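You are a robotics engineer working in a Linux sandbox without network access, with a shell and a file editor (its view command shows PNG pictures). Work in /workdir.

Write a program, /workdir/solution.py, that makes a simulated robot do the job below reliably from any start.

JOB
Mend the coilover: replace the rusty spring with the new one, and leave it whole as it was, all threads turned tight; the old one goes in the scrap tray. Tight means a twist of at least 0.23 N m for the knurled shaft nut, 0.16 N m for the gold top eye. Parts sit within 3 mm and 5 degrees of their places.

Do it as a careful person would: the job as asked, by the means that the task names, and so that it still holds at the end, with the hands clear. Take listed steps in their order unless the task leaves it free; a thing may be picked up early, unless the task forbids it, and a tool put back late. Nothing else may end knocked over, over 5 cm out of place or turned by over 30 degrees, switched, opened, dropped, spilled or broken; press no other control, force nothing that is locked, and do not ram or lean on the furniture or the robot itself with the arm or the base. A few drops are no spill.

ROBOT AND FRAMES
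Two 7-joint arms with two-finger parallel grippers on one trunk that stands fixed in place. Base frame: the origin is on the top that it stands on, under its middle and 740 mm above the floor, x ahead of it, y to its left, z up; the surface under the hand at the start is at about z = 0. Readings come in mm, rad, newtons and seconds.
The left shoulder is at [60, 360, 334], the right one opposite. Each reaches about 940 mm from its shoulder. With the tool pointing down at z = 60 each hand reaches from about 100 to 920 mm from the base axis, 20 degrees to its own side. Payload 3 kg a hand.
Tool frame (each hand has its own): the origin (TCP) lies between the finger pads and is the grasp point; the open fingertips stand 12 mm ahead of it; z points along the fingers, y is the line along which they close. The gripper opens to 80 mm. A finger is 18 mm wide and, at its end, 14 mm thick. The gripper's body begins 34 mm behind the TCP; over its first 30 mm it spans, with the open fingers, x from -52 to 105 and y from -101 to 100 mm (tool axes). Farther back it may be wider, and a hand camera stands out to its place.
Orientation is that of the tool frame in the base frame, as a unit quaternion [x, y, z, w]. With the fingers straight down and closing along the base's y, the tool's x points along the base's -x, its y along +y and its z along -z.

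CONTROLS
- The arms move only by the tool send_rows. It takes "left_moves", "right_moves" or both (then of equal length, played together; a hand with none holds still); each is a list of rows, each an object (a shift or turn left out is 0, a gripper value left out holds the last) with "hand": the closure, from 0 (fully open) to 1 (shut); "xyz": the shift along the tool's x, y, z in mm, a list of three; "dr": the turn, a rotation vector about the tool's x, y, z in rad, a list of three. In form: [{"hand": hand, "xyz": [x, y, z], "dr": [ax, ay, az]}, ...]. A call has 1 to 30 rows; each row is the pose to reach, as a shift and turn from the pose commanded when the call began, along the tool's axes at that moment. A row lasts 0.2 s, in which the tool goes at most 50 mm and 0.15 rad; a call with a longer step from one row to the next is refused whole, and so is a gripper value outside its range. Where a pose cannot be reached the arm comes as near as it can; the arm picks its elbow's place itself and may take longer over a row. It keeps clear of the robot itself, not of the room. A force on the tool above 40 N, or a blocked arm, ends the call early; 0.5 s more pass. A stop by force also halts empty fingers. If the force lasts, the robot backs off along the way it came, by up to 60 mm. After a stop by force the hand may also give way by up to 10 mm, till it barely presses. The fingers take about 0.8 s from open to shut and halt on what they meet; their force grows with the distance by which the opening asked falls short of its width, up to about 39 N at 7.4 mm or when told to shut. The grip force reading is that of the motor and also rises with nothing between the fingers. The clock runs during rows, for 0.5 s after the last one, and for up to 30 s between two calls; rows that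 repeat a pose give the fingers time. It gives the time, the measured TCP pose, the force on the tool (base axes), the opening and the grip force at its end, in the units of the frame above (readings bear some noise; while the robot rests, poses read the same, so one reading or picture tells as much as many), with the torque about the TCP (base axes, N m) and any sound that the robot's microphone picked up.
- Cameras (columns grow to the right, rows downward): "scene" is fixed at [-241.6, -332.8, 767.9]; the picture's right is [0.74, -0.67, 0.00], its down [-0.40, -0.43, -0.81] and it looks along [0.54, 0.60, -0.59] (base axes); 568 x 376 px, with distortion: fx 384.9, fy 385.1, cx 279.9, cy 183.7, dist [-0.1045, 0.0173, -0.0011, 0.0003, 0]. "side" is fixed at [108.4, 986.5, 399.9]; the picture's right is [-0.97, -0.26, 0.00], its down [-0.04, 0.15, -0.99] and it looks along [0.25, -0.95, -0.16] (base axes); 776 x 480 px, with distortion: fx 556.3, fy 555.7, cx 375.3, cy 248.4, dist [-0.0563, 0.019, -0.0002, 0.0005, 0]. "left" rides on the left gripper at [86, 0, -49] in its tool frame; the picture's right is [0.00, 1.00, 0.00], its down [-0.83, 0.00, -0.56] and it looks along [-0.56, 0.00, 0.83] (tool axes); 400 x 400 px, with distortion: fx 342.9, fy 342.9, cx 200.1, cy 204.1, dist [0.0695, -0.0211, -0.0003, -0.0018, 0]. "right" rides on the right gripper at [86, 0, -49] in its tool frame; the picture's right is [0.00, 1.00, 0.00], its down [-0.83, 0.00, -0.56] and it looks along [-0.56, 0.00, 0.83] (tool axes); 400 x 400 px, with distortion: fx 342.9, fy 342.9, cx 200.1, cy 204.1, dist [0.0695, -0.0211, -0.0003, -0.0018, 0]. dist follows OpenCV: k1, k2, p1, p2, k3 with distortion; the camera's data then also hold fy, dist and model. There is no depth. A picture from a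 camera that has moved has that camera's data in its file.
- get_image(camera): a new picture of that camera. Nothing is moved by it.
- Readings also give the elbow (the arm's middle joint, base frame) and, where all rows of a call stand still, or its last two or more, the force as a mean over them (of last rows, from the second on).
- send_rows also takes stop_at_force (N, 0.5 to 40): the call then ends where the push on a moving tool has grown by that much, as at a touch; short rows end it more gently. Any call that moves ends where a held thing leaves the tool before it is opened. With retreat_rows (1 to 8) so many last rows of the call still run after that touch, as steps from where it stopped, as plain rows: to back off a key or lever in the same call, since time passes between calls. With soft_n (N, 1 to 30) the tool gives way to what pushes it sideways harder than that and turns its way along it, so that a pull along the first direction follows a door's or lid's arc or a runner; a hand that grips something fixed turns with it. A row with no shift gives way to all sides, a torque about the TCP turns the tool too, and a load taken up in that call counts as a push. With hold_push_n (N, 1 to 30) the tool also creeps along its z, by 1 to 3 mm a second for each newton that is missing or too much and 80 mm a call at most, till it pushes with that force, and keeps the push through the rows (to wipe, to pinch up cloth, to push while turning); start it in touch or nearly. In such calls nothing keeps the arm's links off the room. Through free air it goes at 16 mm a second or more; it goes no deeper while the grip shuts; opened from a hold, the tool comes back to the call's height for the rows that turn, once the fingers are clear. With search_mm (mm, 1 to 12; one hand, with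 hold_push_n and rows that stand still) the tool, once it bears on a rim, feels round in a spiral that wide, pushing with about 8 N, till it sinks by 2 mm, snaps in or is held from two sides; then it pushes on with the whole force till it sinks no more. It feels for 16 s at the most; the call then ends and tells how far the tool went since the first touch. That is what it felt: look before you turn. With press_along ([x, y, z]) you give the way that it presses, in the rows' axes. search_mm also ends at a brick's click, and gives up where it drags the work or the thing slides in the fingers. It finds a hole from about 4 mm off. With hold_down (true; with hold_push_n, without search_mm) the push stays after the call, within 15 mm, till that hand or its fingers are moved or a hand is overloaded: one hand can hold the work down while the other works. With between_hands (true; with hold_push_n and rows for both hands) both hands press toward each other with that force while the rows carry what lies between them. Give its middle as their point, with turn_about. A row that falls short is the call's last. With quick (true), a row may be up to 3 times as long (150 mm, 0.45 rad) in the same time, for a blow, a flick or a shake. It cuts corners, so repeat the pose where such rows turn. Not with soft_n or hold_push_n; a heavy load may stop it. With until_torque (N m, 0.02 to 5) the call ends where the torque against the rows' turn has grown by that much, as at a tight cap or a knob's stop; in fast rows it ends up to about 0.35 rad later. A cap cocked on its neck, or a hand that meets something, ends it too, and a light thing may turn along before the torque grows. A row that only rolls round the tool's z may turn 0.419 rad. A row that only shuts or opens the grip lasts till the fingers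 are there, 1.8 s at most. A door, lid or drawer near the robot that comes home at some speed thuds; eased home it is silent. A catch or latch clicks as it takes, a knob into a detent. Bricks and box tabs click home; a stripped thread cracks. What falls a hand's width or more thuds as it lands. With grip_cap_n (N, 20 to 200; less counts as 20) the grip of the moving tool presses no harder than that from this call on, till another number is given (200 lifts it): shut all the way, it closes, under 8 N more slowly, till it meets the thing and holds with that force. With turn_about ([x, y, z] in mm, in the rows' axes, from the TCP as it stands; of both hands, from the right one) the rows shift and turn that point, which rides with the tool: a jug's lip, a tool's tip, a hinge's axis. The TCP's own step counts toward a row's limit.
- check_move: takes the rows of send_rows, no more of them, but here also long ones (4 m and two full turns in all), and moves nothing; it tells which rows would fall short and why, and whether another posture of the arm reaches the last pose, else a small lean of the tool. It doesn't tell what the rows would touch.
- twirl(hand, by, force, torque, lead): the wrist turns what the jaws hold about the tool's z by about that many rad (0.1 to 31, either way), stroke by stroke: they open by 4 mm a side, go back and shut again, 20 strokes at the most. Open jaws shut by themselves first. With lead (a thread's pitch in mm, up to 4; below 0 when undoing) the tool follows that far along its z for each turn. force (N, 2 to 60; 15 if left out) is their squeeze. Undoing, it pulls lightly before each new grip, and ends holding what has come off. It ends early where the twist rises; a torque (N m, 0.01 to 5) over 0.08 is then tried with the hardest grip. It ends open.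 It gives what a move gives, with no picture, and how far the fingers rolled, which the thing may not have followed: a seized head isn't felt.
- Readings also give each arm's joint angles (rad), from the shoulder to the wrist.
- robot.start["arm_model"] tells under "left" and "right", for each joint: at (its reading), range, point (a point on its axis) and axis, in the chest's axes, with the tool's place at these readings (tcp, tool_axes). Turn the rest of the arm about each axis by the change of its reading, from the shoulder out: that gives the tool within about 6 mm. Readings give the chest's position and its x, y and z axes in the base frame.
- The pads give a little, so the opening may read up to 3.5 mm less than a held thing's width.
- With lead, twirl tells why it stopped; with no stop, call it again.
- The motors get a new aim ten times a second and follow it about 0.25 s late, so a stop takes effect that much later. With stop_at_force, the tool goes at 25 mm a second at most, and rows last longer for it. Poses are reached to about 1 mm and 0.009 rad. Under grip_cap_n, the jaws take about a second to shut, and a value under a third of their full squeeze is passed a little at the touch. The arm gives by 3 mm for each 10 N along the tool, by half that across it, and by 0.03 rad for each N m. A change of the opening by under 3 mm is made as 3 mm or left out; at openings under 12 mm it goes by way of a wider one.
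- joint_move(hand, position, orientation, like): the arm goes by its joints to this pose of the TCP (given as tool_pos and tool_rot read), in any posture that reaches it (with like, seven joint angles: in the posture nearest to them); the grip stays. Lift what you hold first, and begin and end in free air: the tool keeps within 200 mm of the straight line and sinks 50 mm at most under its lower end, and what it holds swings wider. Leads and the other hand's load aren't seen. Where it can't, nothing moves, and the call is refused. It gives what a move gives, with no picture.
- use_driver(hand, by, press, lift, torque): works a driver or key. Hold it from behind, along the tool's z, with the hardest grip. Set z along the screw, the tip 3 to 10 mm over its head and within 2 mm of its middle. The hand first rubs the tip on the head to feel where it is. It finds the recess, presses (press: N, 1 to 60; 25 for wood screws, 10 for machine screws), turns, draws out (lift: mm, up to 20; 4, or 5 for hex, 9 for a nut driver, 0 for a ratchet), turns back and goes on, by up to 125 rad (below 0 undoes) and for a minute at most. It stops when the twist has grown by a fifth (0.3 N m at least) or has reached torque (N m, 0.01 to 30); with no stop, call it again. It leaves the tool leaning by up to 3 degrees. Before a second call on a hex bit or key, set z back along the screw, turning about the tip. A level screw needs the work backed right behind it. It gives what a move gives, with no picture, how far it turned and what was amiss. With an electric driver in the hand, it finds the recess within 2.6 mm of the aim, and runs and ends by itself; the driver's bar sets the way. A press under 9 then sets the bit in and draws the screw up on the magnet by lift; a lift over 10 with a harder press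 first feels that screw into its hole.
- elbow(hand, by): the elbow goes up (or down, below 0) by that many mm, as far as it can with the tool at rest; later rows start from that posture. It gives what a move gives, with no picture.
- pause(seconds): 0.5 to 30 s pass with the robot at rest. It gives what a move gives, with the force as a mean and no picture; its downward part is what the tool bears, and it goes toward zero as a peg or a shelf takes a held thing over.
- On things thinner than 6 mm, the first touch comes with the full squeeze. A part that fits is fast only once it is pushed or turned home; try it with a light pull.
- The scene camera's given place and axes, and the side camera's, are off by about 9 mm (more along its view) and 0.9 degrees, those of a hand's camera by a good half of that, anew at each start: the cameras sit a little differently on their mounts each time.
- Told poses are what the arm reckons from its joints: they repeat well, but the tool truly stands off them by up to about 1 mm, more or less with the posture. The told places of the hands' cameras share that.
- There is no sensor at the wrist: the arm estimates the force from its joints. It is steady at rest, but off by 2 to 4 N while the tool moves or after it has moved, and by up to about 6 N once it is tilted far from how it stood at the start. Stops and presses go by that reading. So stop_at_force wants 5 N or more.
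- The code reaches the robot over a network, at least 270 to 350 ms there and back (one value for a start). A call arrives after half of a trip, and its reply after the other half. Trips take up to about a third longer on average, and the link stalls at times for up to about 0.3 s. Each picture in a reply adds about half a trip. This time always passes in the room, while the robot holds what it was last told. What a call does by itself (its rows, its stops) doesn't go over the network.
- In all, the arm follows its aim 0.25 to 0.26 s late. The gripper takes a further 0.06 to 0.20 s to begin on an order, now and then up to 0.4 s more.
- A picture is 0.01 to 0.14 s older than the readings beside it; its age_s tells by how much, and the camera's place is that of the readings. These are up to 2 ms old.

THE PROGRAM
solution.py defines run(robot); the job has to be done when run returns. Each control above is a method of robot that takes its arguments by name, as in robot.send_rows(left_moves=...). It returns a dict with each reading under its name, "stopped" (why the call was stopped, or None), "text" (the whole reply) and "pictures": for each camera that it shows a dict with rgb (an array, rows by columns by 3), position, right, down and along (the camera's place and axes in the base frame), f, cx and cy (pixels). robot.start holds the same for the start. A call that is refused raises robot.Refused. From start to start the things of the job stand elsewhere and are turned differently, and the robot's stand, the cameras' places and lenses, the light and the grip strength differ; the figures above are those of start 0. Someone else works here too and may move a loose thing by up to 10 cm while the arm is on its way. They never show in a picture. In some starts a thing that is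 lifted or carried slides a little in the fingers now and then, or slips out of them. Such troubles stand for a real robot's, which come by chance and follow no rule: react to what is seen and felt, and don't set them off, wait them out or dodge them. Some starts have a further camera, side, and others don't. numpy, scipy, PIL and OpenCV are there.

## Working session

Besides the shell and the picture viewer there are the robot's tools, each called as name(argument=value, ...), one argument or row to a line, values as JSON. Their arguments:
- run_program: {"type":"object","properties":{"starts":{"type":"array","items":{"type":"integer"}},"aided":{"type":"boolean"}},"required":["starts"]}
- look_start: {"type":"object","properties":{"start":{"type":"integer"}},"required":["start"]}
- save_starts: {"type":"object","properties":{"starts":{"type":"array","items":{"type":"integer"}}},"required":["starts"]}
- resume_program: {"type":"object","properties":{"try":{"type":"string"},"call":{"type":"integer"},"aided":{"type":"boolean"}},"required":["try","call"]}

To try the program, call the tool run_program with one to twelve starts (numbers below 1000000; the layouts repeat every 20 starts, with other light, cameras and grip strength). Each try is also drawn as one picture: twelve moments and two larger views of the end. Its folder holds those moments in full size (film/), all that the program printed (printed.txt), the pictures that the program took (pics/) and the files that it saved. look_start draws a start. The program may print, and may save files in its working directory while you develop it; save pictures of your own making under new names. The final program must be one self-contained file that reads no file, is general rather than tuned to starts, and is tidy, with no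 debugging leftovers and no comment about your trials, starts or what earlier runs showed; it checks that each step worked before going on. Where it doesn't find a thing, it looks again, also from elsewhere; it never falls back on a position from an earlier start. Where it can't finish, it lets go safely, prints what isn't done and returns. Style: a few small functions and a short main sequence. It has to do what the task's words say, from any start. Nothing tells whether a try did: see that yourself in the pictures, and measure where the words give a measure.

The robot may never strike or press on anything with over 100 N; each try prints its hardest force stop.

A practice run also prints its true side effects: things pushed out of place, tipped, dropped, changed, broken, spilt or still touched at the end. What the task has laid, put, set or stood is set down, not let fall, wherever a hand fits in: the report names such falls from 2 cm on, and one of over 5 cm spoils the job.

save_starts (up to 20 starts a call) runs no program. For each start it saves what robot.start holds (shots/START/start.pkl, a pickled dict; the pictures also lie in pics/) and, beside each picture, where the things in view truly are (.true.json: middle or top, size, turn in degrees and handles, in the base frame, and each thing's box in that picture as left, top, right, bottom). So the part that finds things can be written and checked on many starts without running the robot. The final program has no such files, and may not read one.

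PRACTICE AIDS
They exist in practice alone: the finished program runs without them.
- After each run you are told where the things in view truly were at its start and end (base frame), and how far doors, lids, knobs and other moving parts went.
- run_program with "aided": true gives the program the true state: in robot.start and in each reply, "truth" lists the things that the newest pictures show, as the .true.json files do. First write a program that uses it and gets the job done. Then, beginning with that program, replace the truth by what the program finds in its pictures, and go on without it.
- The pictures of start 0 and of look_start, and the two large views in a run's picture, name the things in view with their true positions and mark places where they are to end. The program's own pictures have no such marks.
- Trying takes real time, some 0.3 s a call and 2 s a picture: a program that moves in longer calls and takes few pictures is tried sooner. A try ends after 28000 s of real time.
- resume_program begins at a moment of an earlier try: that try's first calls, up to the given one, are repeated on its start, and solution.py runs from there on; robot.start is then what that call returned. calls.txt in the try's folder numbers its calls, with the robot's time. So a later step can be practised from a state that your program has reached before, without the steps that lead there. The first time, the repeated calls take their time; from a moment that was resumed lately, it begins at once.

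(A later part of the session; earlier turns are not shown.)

run_program(
  starts=[541,544,545,547,550,551,552,553,554,555,557,559],
  aided=false,
)

```text
start 541: the program ran to its end; ended at 1793 s after 858 calls; force stops 0; side effects: none; picture: runs/076_start541/film.png
truly, at the start (base frame, mm): new spring middle [133.0, 41.0, 13.0], turned -10.0 degrees; red spring coupler middle [268.0, 70.0, 80.0], turned -90.0 degrees; yellow main spring middle [268.0, 70.0, 124.0], turned -90.0 degrees; white spring seat middle [268.0, 70.0, 166.0], turned -90.0 degrees; bronze thrust washer middle [268.0, 70.0, 176.0], turned -90.0 degrees; black top perch middle [268.0, 70.0, 186.0], turned -90.0 degrees; knurled shaft nut middle [268.0, 70.0, 197.0], turned -90.0 degrees; gold top eye middle [268.0, 70.0, 223.0], turned -90.0 degrees; rusty spring middle [268.0, 70.0, 63.0], turned -90.0 degrees; scrap top [289.0, -202.0, 4.0], turned -112.0 degrees; leaflet middle [510.0, 125.0, 133.0], turned -80.0 degrees
truly, at the end (base frame, mm): new spring middle [268.0, 70.0, 63.0], turned 35.0 degrees; red spring coupler middle [267.0, 70.0, 80.0], turned -90.0 degrees; yellow main spring middle [267.0, 70.0, 124.0], turned -90.0 degrees; white spring seat middle [268.0, 70.0, 166.0], turned -32.0 degrees; bronze thrust washer middle [268.0, 70.0, 176.0], turned -92.0 degrees; black top perch middle [268.0, 70.0, 186.0], turned -93.0 degrees; knurled shaft nut middle [268.0, 70.0, 197.0], turned -89.0 degrees; gold top eye middle [268.0, 70.0, 223.0], turned -90.0 degrees; rusty spring middle [290.0, -197.0, 17.0], turned 121.0 degrees; scrap top [289.0, -202.0, 4.0], turned -112.0 degrees; leaflet middle [510.0, 125.0, 133.0], turned -80.0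 degrees
knurled shaft nut: the fingers did not get it squarely
The coilover is mended.

start 544: the program ran to its end; ended at 1755 s after 844 calls; force stops 0; side effects: none; picture: runs/076_start544/film.png
truly, at the start (base frame, mm): new spring middle [360.0, 290.0, 13.0], turned -143.0 degrees; red spring coupler middle [368.0, 70.0, 80.0], turned -90.0 degrees; yellow main spring middle [368.0, 70.0, 124.0], turned -90.0 degrees; white spring seat middle [368.0, 70.0, 166.0], turned -90.0 degrees; bronze thrust washer middle [368.0, 70.0, 176.0], turned -90.0 degrees; black top perch middle [368.0, 70.0, 186.0], turned -90.0 degrees; knurled shaft nut middle [368.0, 70.0, 197.0], turned -90.0 degrees; gold top eye middle [368.0, 70.0, 223.0], turned -90.0 degrees; rusty spring middle [368.0, 70.0, 63.0], turned -90.0 degrees; scrap top [469.0, -258.0, 4.0], turned -65.0 degrees; leaflet middle [575.0, 350.0, 133.0], turned -103.0 degrees
truly, at the end (base frame, mm): new spring middle [369.0, 70.0, 63.0], turned -143.0 degrees; red spring coupler middle [368.0, 70.0, 80.0], turned -91.0 degrees; yellow main spring middle [369.0, 70.0, 124.0], turned -91.0 degrees; white spring seat middle [368.0, 70.0, 166.0], turned -77.0 degrees; bronze thrust washer middle [368.0, 70.0, 176.0], turned -93.0 degrees; black top perch middle [368.0, 70.0, 186.0], turned -93.0 degrees; knurled shaft nut middle [368.0, 70.0, 197.0], turned -112.0 degrees; gold top eye middle [368.0, 70.0, 223.0], turned 89.0 degrees; rusty spring middle [470.0, -256.0, 17.0], turned -120.0 degrees
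gold top eye: the fingers did not get it squarely
The coilover is mended.

start 545: the program ran to its end; ended at 1659 s after 824 calls; force stops 0; side effects: none; picture: runs/076_start545/film.png
truly, at the start (base frame, mm): new spring middle [329.0, 255.0, 13.0], turned -34.0 degrees; red spring coupler middle [368.0, 120.0, 80.0], turned -90.0 degrees; yellow main spring middle [368.0, 120.0, 124.0], turned -90.0 degrees; white spring seat middle [368.0, 120.0, 166.0], turned -90.0 degrees; bronze thrust washer middle [368.0, 120.0, 176.0], turned -90.0 degrees; black top perch middle [368.0, 120.0, 186.0], turned -90.0 degrees; knurled shaft nut middle [368.0, 120.0, 197.0], turned -90.0 degrees; gold top eye middle [368.0, 120.0, 223.0], turned -90.0 degrees; rusty spring middle [368.0, 120.0, 63.0], turned -90.0 degrees; scrap top [438.0, -118.0, 4.0], turned -54.0 degrees; leaflet middle [546.0, 401.0, 133.0], turned -90.0 degrees; scrap tray middle [438.0, -118.0, 14.0], turned -54.0 degrees
truly, at the end (base frame, mm): new spring middle [369.0, 120.0, 63.0], turned -34.0 degrees; red spring coupler middle [368.0, 120.0, 80.0], turned -90.0 degrees; yellow main spring middle [368.0, 120.0, 124.0], turned -90.0 degrees; white spring seat middle [368.0, 120.0, 166.0], turned -167.0 degrees; bronze thrust washer middle [368.0, 120.0, 176.0], turned -92.0 degrees; black top perch middle [368.0, 120.0, 186.0], turned -92.0 degrees; knurled shaft nut middle [368.0, 120.0, 197.0], turned -108.0 degrees; gold top eye middle [368.0, 120.0, 223.0], turned -91.0 degrees; rusty spring middle [438.0, -114.0, 17.0], turned 180.0 degrees; leaflet middle [546.0, 401.0, 133.0], turned -90.0 degrees; scrap tray middle [438.0, -118.0, 14.0], turned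 -54.0 degrees
new spring: the arm did not get there
The coilover is mended.

start 547: the program ran to its end; ended at 1632 s after 806 calls; force stops 0; side effects: none; picture: runs/076_start547/film.png
truly, at the start (base frame, mm): new spring middle [320.0, 423.0, 13.0], turned 24.0 degrees; red spring coupler middle [368.0, 220.0, 80.0], turned -90.0 degrees; yellow main spring middle [368.0, 220.0, 124.0], turned -90.0 degrees; white spring seat middle [368.0, 220.0, 166.0], turned -90.0 degrees; bronze thrust washer middle [368.0, 220.0, 176.0], turned -90.0 degrees; black top perch middle [368.0, 220.0, 186.0], turned -90.0 degrees; knurled shaft nut middle [368.0, 220.0, 197.0], turned -90.0 degrees; gold top eye middle [368.0, 220.0, 223.0], turned -90.0 degrees; rusty spring middle [368.0, 220.0, 63.0], turned -90.0 degrees; scrap top [429.0, -76.0, 4.0], turned -118.0 degrees
truly, at the end (base frame, mm): new spring middle [368.0, 220.0, 63.0], turned 23.0 degrees; red spring coupler middle [368.0, 220.0, 80.0], turned -93.0 degrees; yellow main spring middle [367.0, 220.0, 124.0], turned -90.0 degrees; white spring seat middle [368.0, 220.0, 166.0], turned -91.0 degrees; bronze thrust washer middle [368.0, 220.0, 176.0], turned -91.0 degrees; black top perch middle [368.0, 220.0, 186.0], turned -107.0 degrees; knurled shaft nut middle [368.0, 220.0, 197.0], turned -94.0 degrees; gold top eye middle [368.0, 220.0, 223.0], turned -90.0 degrees; rusty spring middle [431.0, -72.0, 17.0], turned -75.0 degrees; scrap top [429.0, -76.0, 4.0], turned -118.0 degrees; leaflet middle [574.0, 277.0, 133.0], turned -76.0 degrees
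The coilover is mended.

start 550: the program ran to its end; ended at 2076 s after 966 calls; force stops 0; side effects: none; picture: runs/076_start550/film.png
truly, at the start (base frame, mm): new spring middle [161.0, 217.0, 13.0], turned -167.0 degrees; red spring coupler middle [268.0, 120.0, 80.0], turned -90.0 degrees; yellow main spring middle [268.0, 120.0, 124.0], turned -90.0 degrees; white spring seat middle [268.0, 120.0, 166.0], turned -90.0 degrees; black top perch middle [268.0, 120.0, 186.0], turned -90.0 degrees; knurled shaft nut middle [268.0, 120.0, 197.0], turned -90.0 degrees; gold top eye middle [268.0, 120.0, 223.0], turned -90.0 degrees; rusty spring middle [268.0, 120.0, 63.0], turned -90.0 degrees; scrap top [251.0, -237.0, 4.0], turned -104.0 degrees; leaflet middle [537.0, 322.0, 133.0], turned -86.0 degrees
truly, at the end (base frame, mm): new spring middle [268.0, 120.0, 63.0], turned 178.0 degrees; red spring coupler middle [268.0, 120.0, 80.0], turned -82.0 degrees; yellow main spring middle [269.0, 119.0, 124.0], turned -168.0 degrees; white spring seat middle [268.0, 120.0, 166.0], turned -91.0 degrees; black top perch middle [268.0, 119.0, 186.0], turned -93.0 degrees; knurled shaft nut middle [268.0, 120.0, 197.0], turned -80.0 degrees; gold top eye middle [268.0, 120.0, 223.0], turned -90.0 degrees; rusty spring middle [254.0, -236.0, 17.0], turned -157.0 degrees; scrap top [251.0, -237.0, 4.0], turned -104.0 degrees; leaflet middle [544.0, 326.0, 133.0], turned -84.0 degrees
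yellow main spring: it slipped out of the fingers
yellow main spring: something is in the way of the fingers
yellow main spring: something is in the way of the fingers
The coilover is mended.

start 551: the program ran to its end; ended at 1641 s after 826 calls; force stops 0; side effects: none; picture: runs/076_start551/film.png
truly, at the start (base frame, mm): new spring middle [282.0, 338.0, 13.0], turned -160.0 degrees; red spring coupler middle [368.0, 120.0, 80.0], turned -90.0 degrees; yellow main spring middle [368.0, 120.0, 124.0], turned -90.0 degrees; white spring seat middle [368.0, 120.0, 166.0], turned -90.0 degrees; bronze thrust washer middle [368.0, 120.0, 176.0], turned -90.0 degrees; black top perch middle [368.0, 120.0, 186.0], turned -90.0 degrees; knurled shaft nut middle [368.0, 120.0, 197.0], turned -90.0 degrees; gold top eye middle [368.0, 120.0, 223.0], turned -90.0 degrees; rusty spring middle [368.0, 120.0, 63.0], turned -90.0 degrees; scrap top [363.0, -121.0, 4.0], turned -114.0 degrees; leaflet middle [554.0, 213.0, 133.0], turned -81.0 degrees
truly, at the end (base frame, mm): new spring middle [369.0, 120.0, 63.0], turned 52.0 degrees; red spring coupler middle [368.0, 120.0, 80.0], turned -92.0 degrees; yellow main spring middle [368.0, 121.0, 124.0], turned -94.0 degrees; white spring seat middle [368.0, 120.0, 166.0], turned -79.0 degrees; bronze thrust washer middle [368.0, 120.0, 176.0], turned 84.0 degrees; black top perch middle [368.0, 120.0, 186.0], turned -97.0 degrees; knurled shaft nut middle [368.0, 120.0, 197.0], turned -131.0 degrees; gold top eye middle [368.0, 120.0, 223.0], turned -90.0 degrees; rusty spring middle [366.0, -119.0, 17.0], turned -60.0 degrees; scrap top [363.0, -121.0, 4.0], turned -114.0 degrees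; leaflet middle [554.0, 213.0, 133.0], turned -81.0 degrees; scrap tray middle [363.0, -121.0, 14.0], turned -114.0 degrees
new spring: the arm did not get there
The coilover is mended.

start 552: the program ran to its end; ended at 1830 s after 851 calls; force stops 0; side effects: none; picture: runs/076_start552/film.png
truly, at the start (base frame, mm): new spring middle [246.0, 149.0, 13.0], turned 56.0 degrees; red spring coupler middle [318.0, 20.0, 80.0], turned -90.0 degrees; yellow main spring middle [318.0, 20.0, 124.0], turned -90.0 degrees; white spring seat middle [318.0, 20.0, 166.0], turned -90.0 degrees; bronze thrust washer middle [318.0, 20.0, 176.0], turned -90.0 degrees; black top perch middle [318.0, 20.0, 186.0], turned -90.0 degrees; knurled shaft nut middle [318.0, 20.0, 197.0], turned -90.0 degrees; gold top eye middle [318.0, 20.0, 223.0], turned -90.0 degrees; rusty spring middle [318.0, 20.0, 63.0], turned -90.0 degrees; scrap top [283.0, -164.0, 4.0], turned -90.0 degrees; leaflet middle [546.0, 268.0, 133.0], turned -92.0 degrees
truly, at the end (base frame, mm): new spring middle [318.0, 20.0, 63.0], turned -125.0 degrees; red spring coupler middle [318.0, 20.0, 80.0], turned -90.0 degrees; yellow main spring middle [319.0, 21.0, 124.0], turned -90.0 degrees; white spring seat middle [318.0, 20.0, 166.0], turned -92.0 degrees; bronze thrust washer middle [318.0, 20.0, 176.0], turned -92.0 degrees; black top perch middle [318.0, 21.0, 186.0], turned -93.0 degrees; knurled shaft nut middle [318.0, 20.0, 197.0], turned -4.0 degrees; gold top eye middle [318.0, 20.0, 223.0], turned -89.0 degrees; rusty spring middle [287.0, -163.0, 17.0], turned -150.0 degrees; scrap top [283.0, -164.0, 4.0], turned -90.0 degrees; scrap tray middle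 [283.0, -164.0, 14.0], turned -90.0 degrees; leaflet middle [546.0, 268.0, 133.0], turned -92.0 degrees
knurled shaft nut: the fingers did not get it squarely
The coilover is mended.

start 553: the program ran to its end; ended at 1590 s after 814 calls; force stops 0; side effects: none; picture: runs/076_start553/film.png
truly, at the start (base frame, mm): new spring middle [343.0, 136.0, 13.0], turned -154.0 degrees; red spring coupler middle [368.0, 20.0, 80.0], turned -90.0 degrees; yellow main spring middle [368.0, 20.0, 124.0], turned -90.0 degrees; white spring seat middle [368.0, 20.0, 166.0], turned -90.0 degrees; bronze thrust washer middle [368.0, 20.0, 176.0], turned -90.0 degrees; black top perch middle [368.0, 20.0, 186.0], turned -90.0 degrees; knurled shaft nut middle [368.0, 20.0, 197.0], turned -90.0 degrees; gold top eye middle [368.0, 20.0, 223.0], turned -90.0 degrees; rusty spring middle [368.0, 20.0, 63.0], turned -90.0 degrees; scrap top [393.0, -186.0, 4.0], turned -90.0 degrees; leaflet middle [581.0, 182.0, 133.0], turned -88.0 degrees
truly, at the end (base frame, mm): new spring middle [368.0, 20.0, 63.0], turned -155.0 degrees; red spring coupler middle [368.0, 20.0, 80.0], turned -91.0 degrees; yellow main spring middle [368.0, 20.0, 124.0], turned -91.0 degrees; white spring seat middle [368.0, 20.0, 166.0], turned -92.0 degrees; bronze thrust washer middle [368.0, 20.0, 176.0], turned -92.0 degrees; black top perch middle [368.0, 20.0, 186.0], turned -93.0 degrees; knurled shaft nut middle [368.0, 20.0, 197.0], turned -97.0 degrees; gold top eye middle [368.0, 20.0, 223.0], turned -91.0 degrees; rusty spring middle [396.0, -182.0, 17.0], turned -147.0 degrees; scrap top [393.0, -186.0, 4.0], turned -90.0 degrees; leaflet middle [581.0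, 182.0, 133.0], turned -88.0 degrees; scrap tray middle [393.0, -186.0, 14.0], turned -90.0 degrees
The coilover is mended.

start 554: the program ran to its end; ended at 1719 s after 815 calls; force stops 0; side effects: none; picture: runs/076_start554/film.png
truly, at the start (base frame, mm): new spring middle [195.0, 153.0, 13.0], turned 146.0 degrees; red spring coupler middle [268.0, 20.0, 80.0], turned -90.0 degrees; yellow main spring middle [268.0, 20.0, 124.0], turned -90.0 degrees; white spring seat middle [268.0, 20.0, 166.0], turned -90.0 degrees; black top perch middle [268.0, 20.0, 186.0], turned -90.0 degrees; knurled shaft nut middle [268.0, 20.0, 197.0], turned -90.0 degrees; gold top eye middle [268.0, 20.0, 223.0], turned -90.0 degrees; rusty spring middle [268.0, 20.0, 63.0], turned -90.0 degrees; scrap top [443.0, -282.0, 4.0], turned -106.0 degrees; leaflet middle [492.0, 84.0, 133.0], turned -78.0 degrees; scrap tray middle [443.0, -282.0, 14.0], turned -106.0 degrees
truly, at the end (base frame, mm): new spring middle [268.0, 20.0, 63.0], turned 161.0 degrees; red spring coupler middle [268.0, 20.0, 80.0], turned -92.0 degrees; yellow main spring middle [268.0, 21.0, 124.0], turned -91.0 degrees; white spring seat middle [268.0, 20.0, 166.0], turned -91.0 degrees; black top perch middle [268.0, 20.0, 186.0], turned 147.0 degrees; knurled shaft nut middle [268.0, 20.0, 197.0], turned -87.0 degrees; gold top eye middle [268.0, 20.0, 223.0], turned -91.0 degrees; rusty spring middle [445.0, -282.0, 17.0], turned -59.0 degrees; scrap top [443.0, -282.0, 4.0], turned -106.0 degrees; leaflet middle [492.0, 84.0, 133.0], turned -78.0 degrees
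The coilover is mended.

start 555: the program ran to its end; ended at 1694 s after 822 calls; force stops 0; side effects: none; picture: runs/076_start555/film.png
truly, at the start (base frame, mm): new spring middle [211.0, 135.0, 13.0], turned -122.0 degrees; red spring coupler middle [318.0, 70.0, 80.0], turned -90.0 degrees; yellow main spring middle [318.0, 70.0, 124.0], turned -90.0 degrees; white spring seat middle [318.0, 70.0, 166.0], turned -90.0 degrees; bronze thrust washer middle [318.0, 70.0, 176.0], turned -90.0 degrees; black top perch middle [318.0, 70.0, 186.0], turned -90.0 degrees; knurled shaft nut middle [318.0, 70.0, 197.0], turned -90.0 degrees; gold top eye middle [318.0, 70.0, 223.0], turned -90.0 degrees; rusty spring middle [318.0, 70.0, 63.0], turned -90.0 degrees; scrap top [407.0, -167.0, 4.0], turned -123.0 degrees; leaflet middle [601.0, 277.0, 133.0], turned -97.0 degrees; scrap tray middle [407.0, -167.0, 14.0], turned -123.0 degrees
truly, at the end (base frame, mm): new spring middle [318.0, 70.0, 63.0], turned -153.0 degrees; red spring coupler middle [319.0, 70.0, 80.0], turned -90.0 degrees; yellow main spring middle [319.0, 70.0, 124.0], turned -88.0 degrees; white spring seat middle [318.0, 70.0, 166.0], turned -91.0 degrees; bronze thrust washer middle [318.0, 70.0, 176.0], turned -92.0 degrees; black top perch middle [318.0, 70.0, 186.0], turned -92.0 degrees; knurled shaft nut middle [318.0, 70.0, 197.0], turned -93.0 degrees; gold top eye middle [318.0, 70.0, 223.0], turned -89.0 degrees; rusty spring middle [408.0, -166.0, 17.0], turned -45.0 degrees; scrap top [407.0, -167.0, 4.0], turned -123.0 degrees; scrap tray middle [407.0, -167.0, 14.0], turned -123.0 degrees
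white spring seat: it slipped out of the fingers
The coilover is mended.

start 557: the program ran to its end; ended at 1700 s after 847 calls; force stops 0; side effects: none; picture: runs/076_start557/film.png
truly, at the start (base frame, mm): new spring middle [330.0, 176.0, 13.0], turned -46.0 degrees; red spring coupler middle [368.0, 70.0, 80.0], turned -90.0 degrees; yellow main spring middle [368.0, 70.0, 124.0], turned -90.0 degrees; white spring seat middle [368.0, 70.0, 166.0], turned -90.0 degrees; bronze thrust washer middle [368.0, 70.0, 176.0], turned -90.0 degrees; black top perch middle [368.0, 70.0, 186.0], turned -90.0 degrees; knurled shaft nut middle [368.0, 70.0, 197.0], turned -90.0 degrees; gold top eye middle [368.0, 70.0, 223.0], turned -90.0 degrees; rusty spring middle [368.0, 70.0, 63.0], turned -90.0 degrees; scrap top [449.0, -212.0, 4.0], turned -72.0 degrees; leaflet middle [533.0, 245.0, 133.0], turned -83.0 degrees; scrap tray middle [449.0, -212.0, 14.0], turned -72.0 degrees
truly, at the end (base frame, mm): new spring middle [369.0, 70.0, 63.0], turned -46.0 degrees; red spring coupler middle [368.0, 70.0, 80.0], turned -90.0 degrees; yellow main spring middle [368.0, 70.0, 124.0], turned -93.0 degrees; white spring seat middle [368.0, 70.0, 166.0], turned -91.0 degrees; bronze thrust washer middle [368.0, 70.0, 176.0], turned -92.0 degrees; black top perch middle [368.0, 71.0, 186.0], turned -62.0 degrees; knurled shaft nut middle [368.0, 70.0, 197.0], turned -95.0 degrees; gold top eye middle [368.0, 70.0, 223.0], turned -89.0 degrees; rusty spring middle [452.0, -210.0, 17.0], turned -135.0 degrees; scrap top [449.0, -212.0, 4.0], turned -72.0 degrees; leaflet middle [533.0, 245.0, 133.0], turned -83.0 degrees
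gold top eye: the thread did not catch
The coilover is mended.

start 559: the program ran to its end; ended at 1917 s after 911 calls; force stops 0; side effects: none; picture: runs/076_start559/film.png
truly, at the start (base frame, mm): new spring middle [260.0, 193.0, 13.0], turned -89.0 degrees; red spring coupler middle [268.0, 70.0, 80.0], turned -90.0 degrees; yellow main spring middle [268.0, 70.0, 124.0], turned -90.0 degrees; white spring seat middle [268.0, 70.0, 166.0], turned -90.0 degrees; bronze thrust washer middle [268.0, 70.0, 176.0], turned -90.0 degrees; black top perch middle [268.0, 70.0, 186.0], turned -90.0 degrees; knurled shaft nut middle [268.0, 70.0, 197.0], turned -90.0 degrees; gold top eye middle [268.0, 70.0, 223.0], turned -90.0 degrees; rusty spring middle [268.0, 70.0, 63.0], turned -90.0 degrees; scrap top [213.0, -181.0, 4.0], turned -69.0 degrees; leaflet middle [527.0, 361.0, 133.0], turned -102.0 degrees
truly, at the end (base frame, mm): new spring middle [268.0, 70.0, 63.0], turned -27.0 degrees; red spring coupler middle [269.0, 70.0, 80.0], turned -91.0 degrees; yellow main spring middle [268.0, 70.0, 124.0], turned -165.0 degrees; white spring seat middle [268.0, 70.0, 166.0], turned -92.0 degrees; bronze thrust washer middle [268.0, 70.0, 176.0], turned -76.0 degrees; black top perch middle [268.0, 70.0, 186.0], turned -108.0 degrees; knurled shaft nut middle [268.0, 70.0, 197.0], turned -96.0 degrees; gold top eye middle [268.0, 70.0, 223.0], turned -91.0 degrees; rusty spring middle [217.0, -177.0, 17.0], turned -135.0 degrees; scrap top [213.0, -181.0, 4.0], turned -69.0 degrees
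gold top eye: it slipped out of the fingers
yellow main spring: it slipped out of the fingers
The coilover is mended.
```

```bash
cd /workdir; cmp solution.py solution_v7m.py && cmp solution.py runs/076_start559/solution.py && echo same; for s in 550 554 555 559; do echo $s; ls runs/076_start$s/film | tail -4 | tr '\n' ' '; ls runs/076_start$s/pics/*.png | sort -t/ -k4 -n | tail -4 | xargs -n1 basename | tr '\n' ' '; echo; done; grep -n "open(\|truth\|pickle\|import " solution.py | grep -v "arm.open\|self.open\|def open"; awk 'length>120' solution.py | wc -l
```

```text
same
550
08_1105s.png 09_1368s.png 10_1773s.png 11_2076s.png 956_right.png 960_right.png 1029_right.png 1034_right.png 
554
08_944s.png 09_1164s.png 10_1436s.png 11_1719s.png 801_right.png 805_right.png 875_right.png 879_right.png 
555
08_972s.png 09_1138s.png 10_1404s.png 11_1694s.png 807_right.png 812_right.png 881_right.png 885_right.png 
559
08_1041s.png 09_1284s.png 10_1584s.png 11_1917s.png 900_right.png 904_right.png 973_right.png 977_right.png 
10:from collections import namedtuple
11:from contextlib import suppress
12:from itertools import chain, islice, product
13:from operator import attrgetter
15:import cv2
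16:import numpy as np
17:from scipy.optimize import least_squares
18:from scipy.spatial.transform import Rotation
0
```

View /workdir/runs/076_start550/film.png

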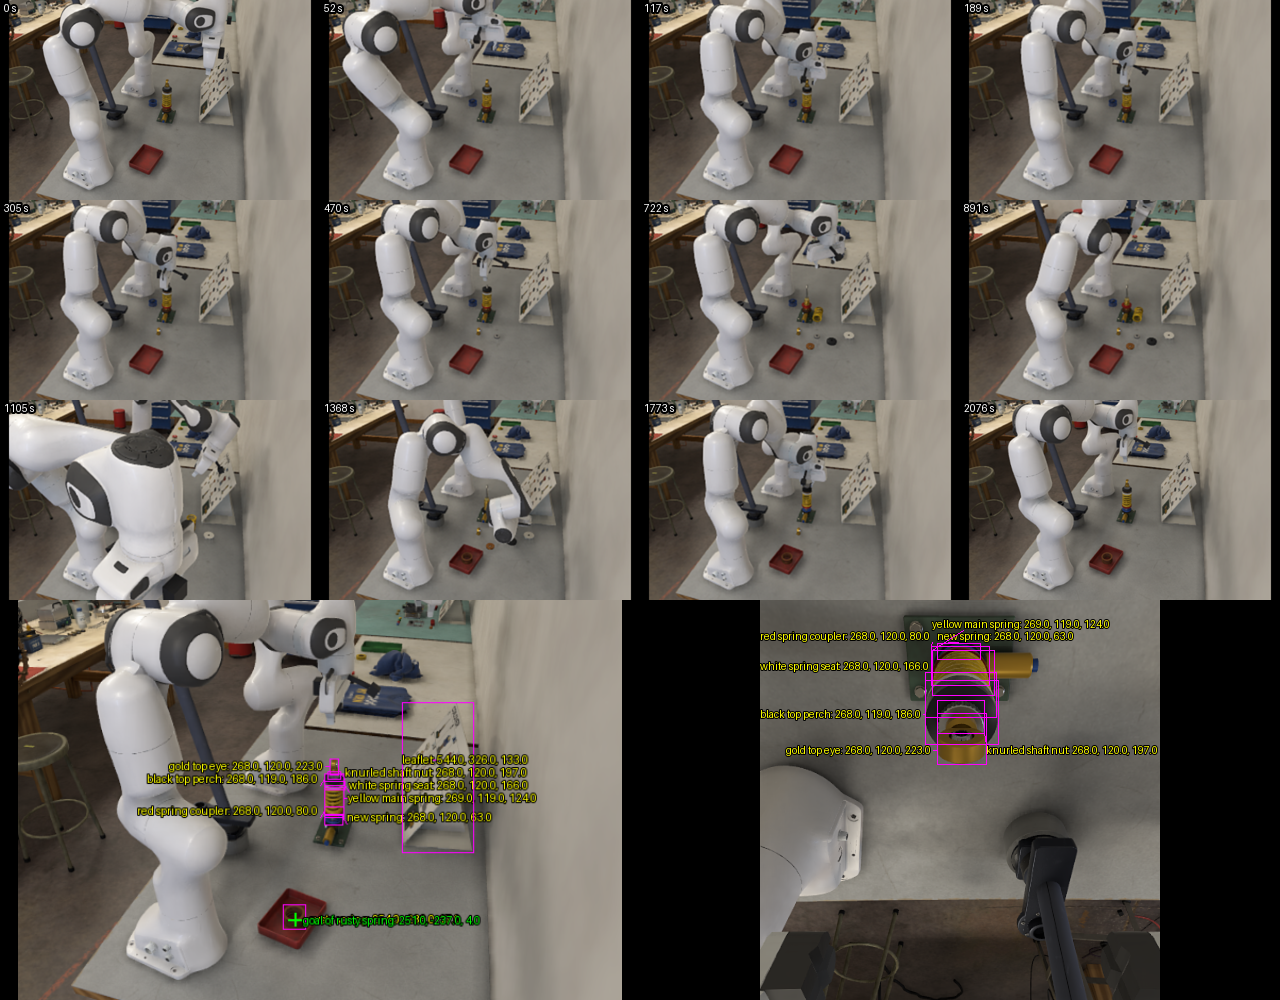

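View /workdir/runs/076_start554/film.png

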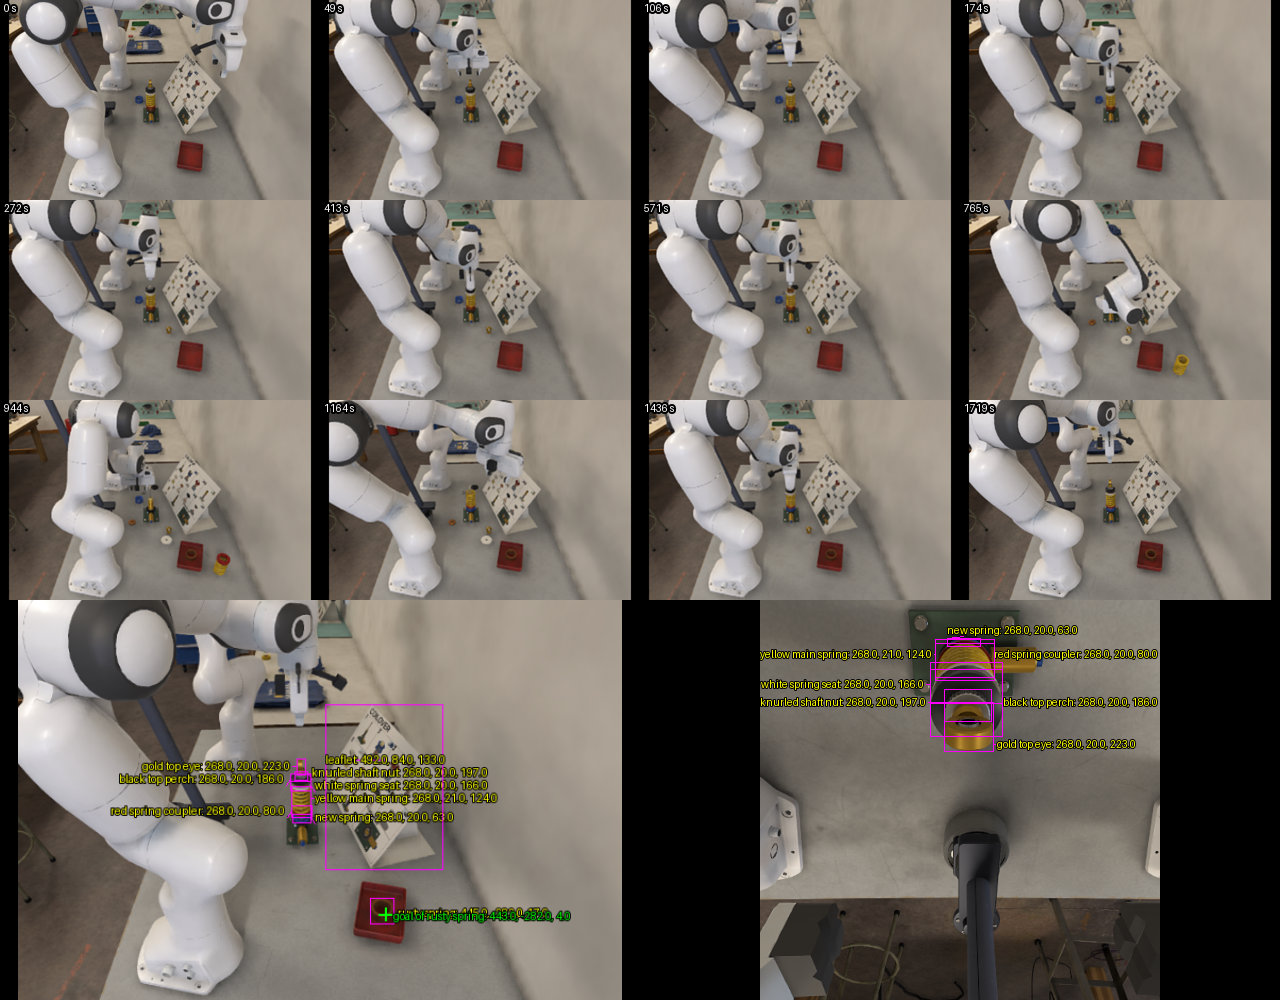

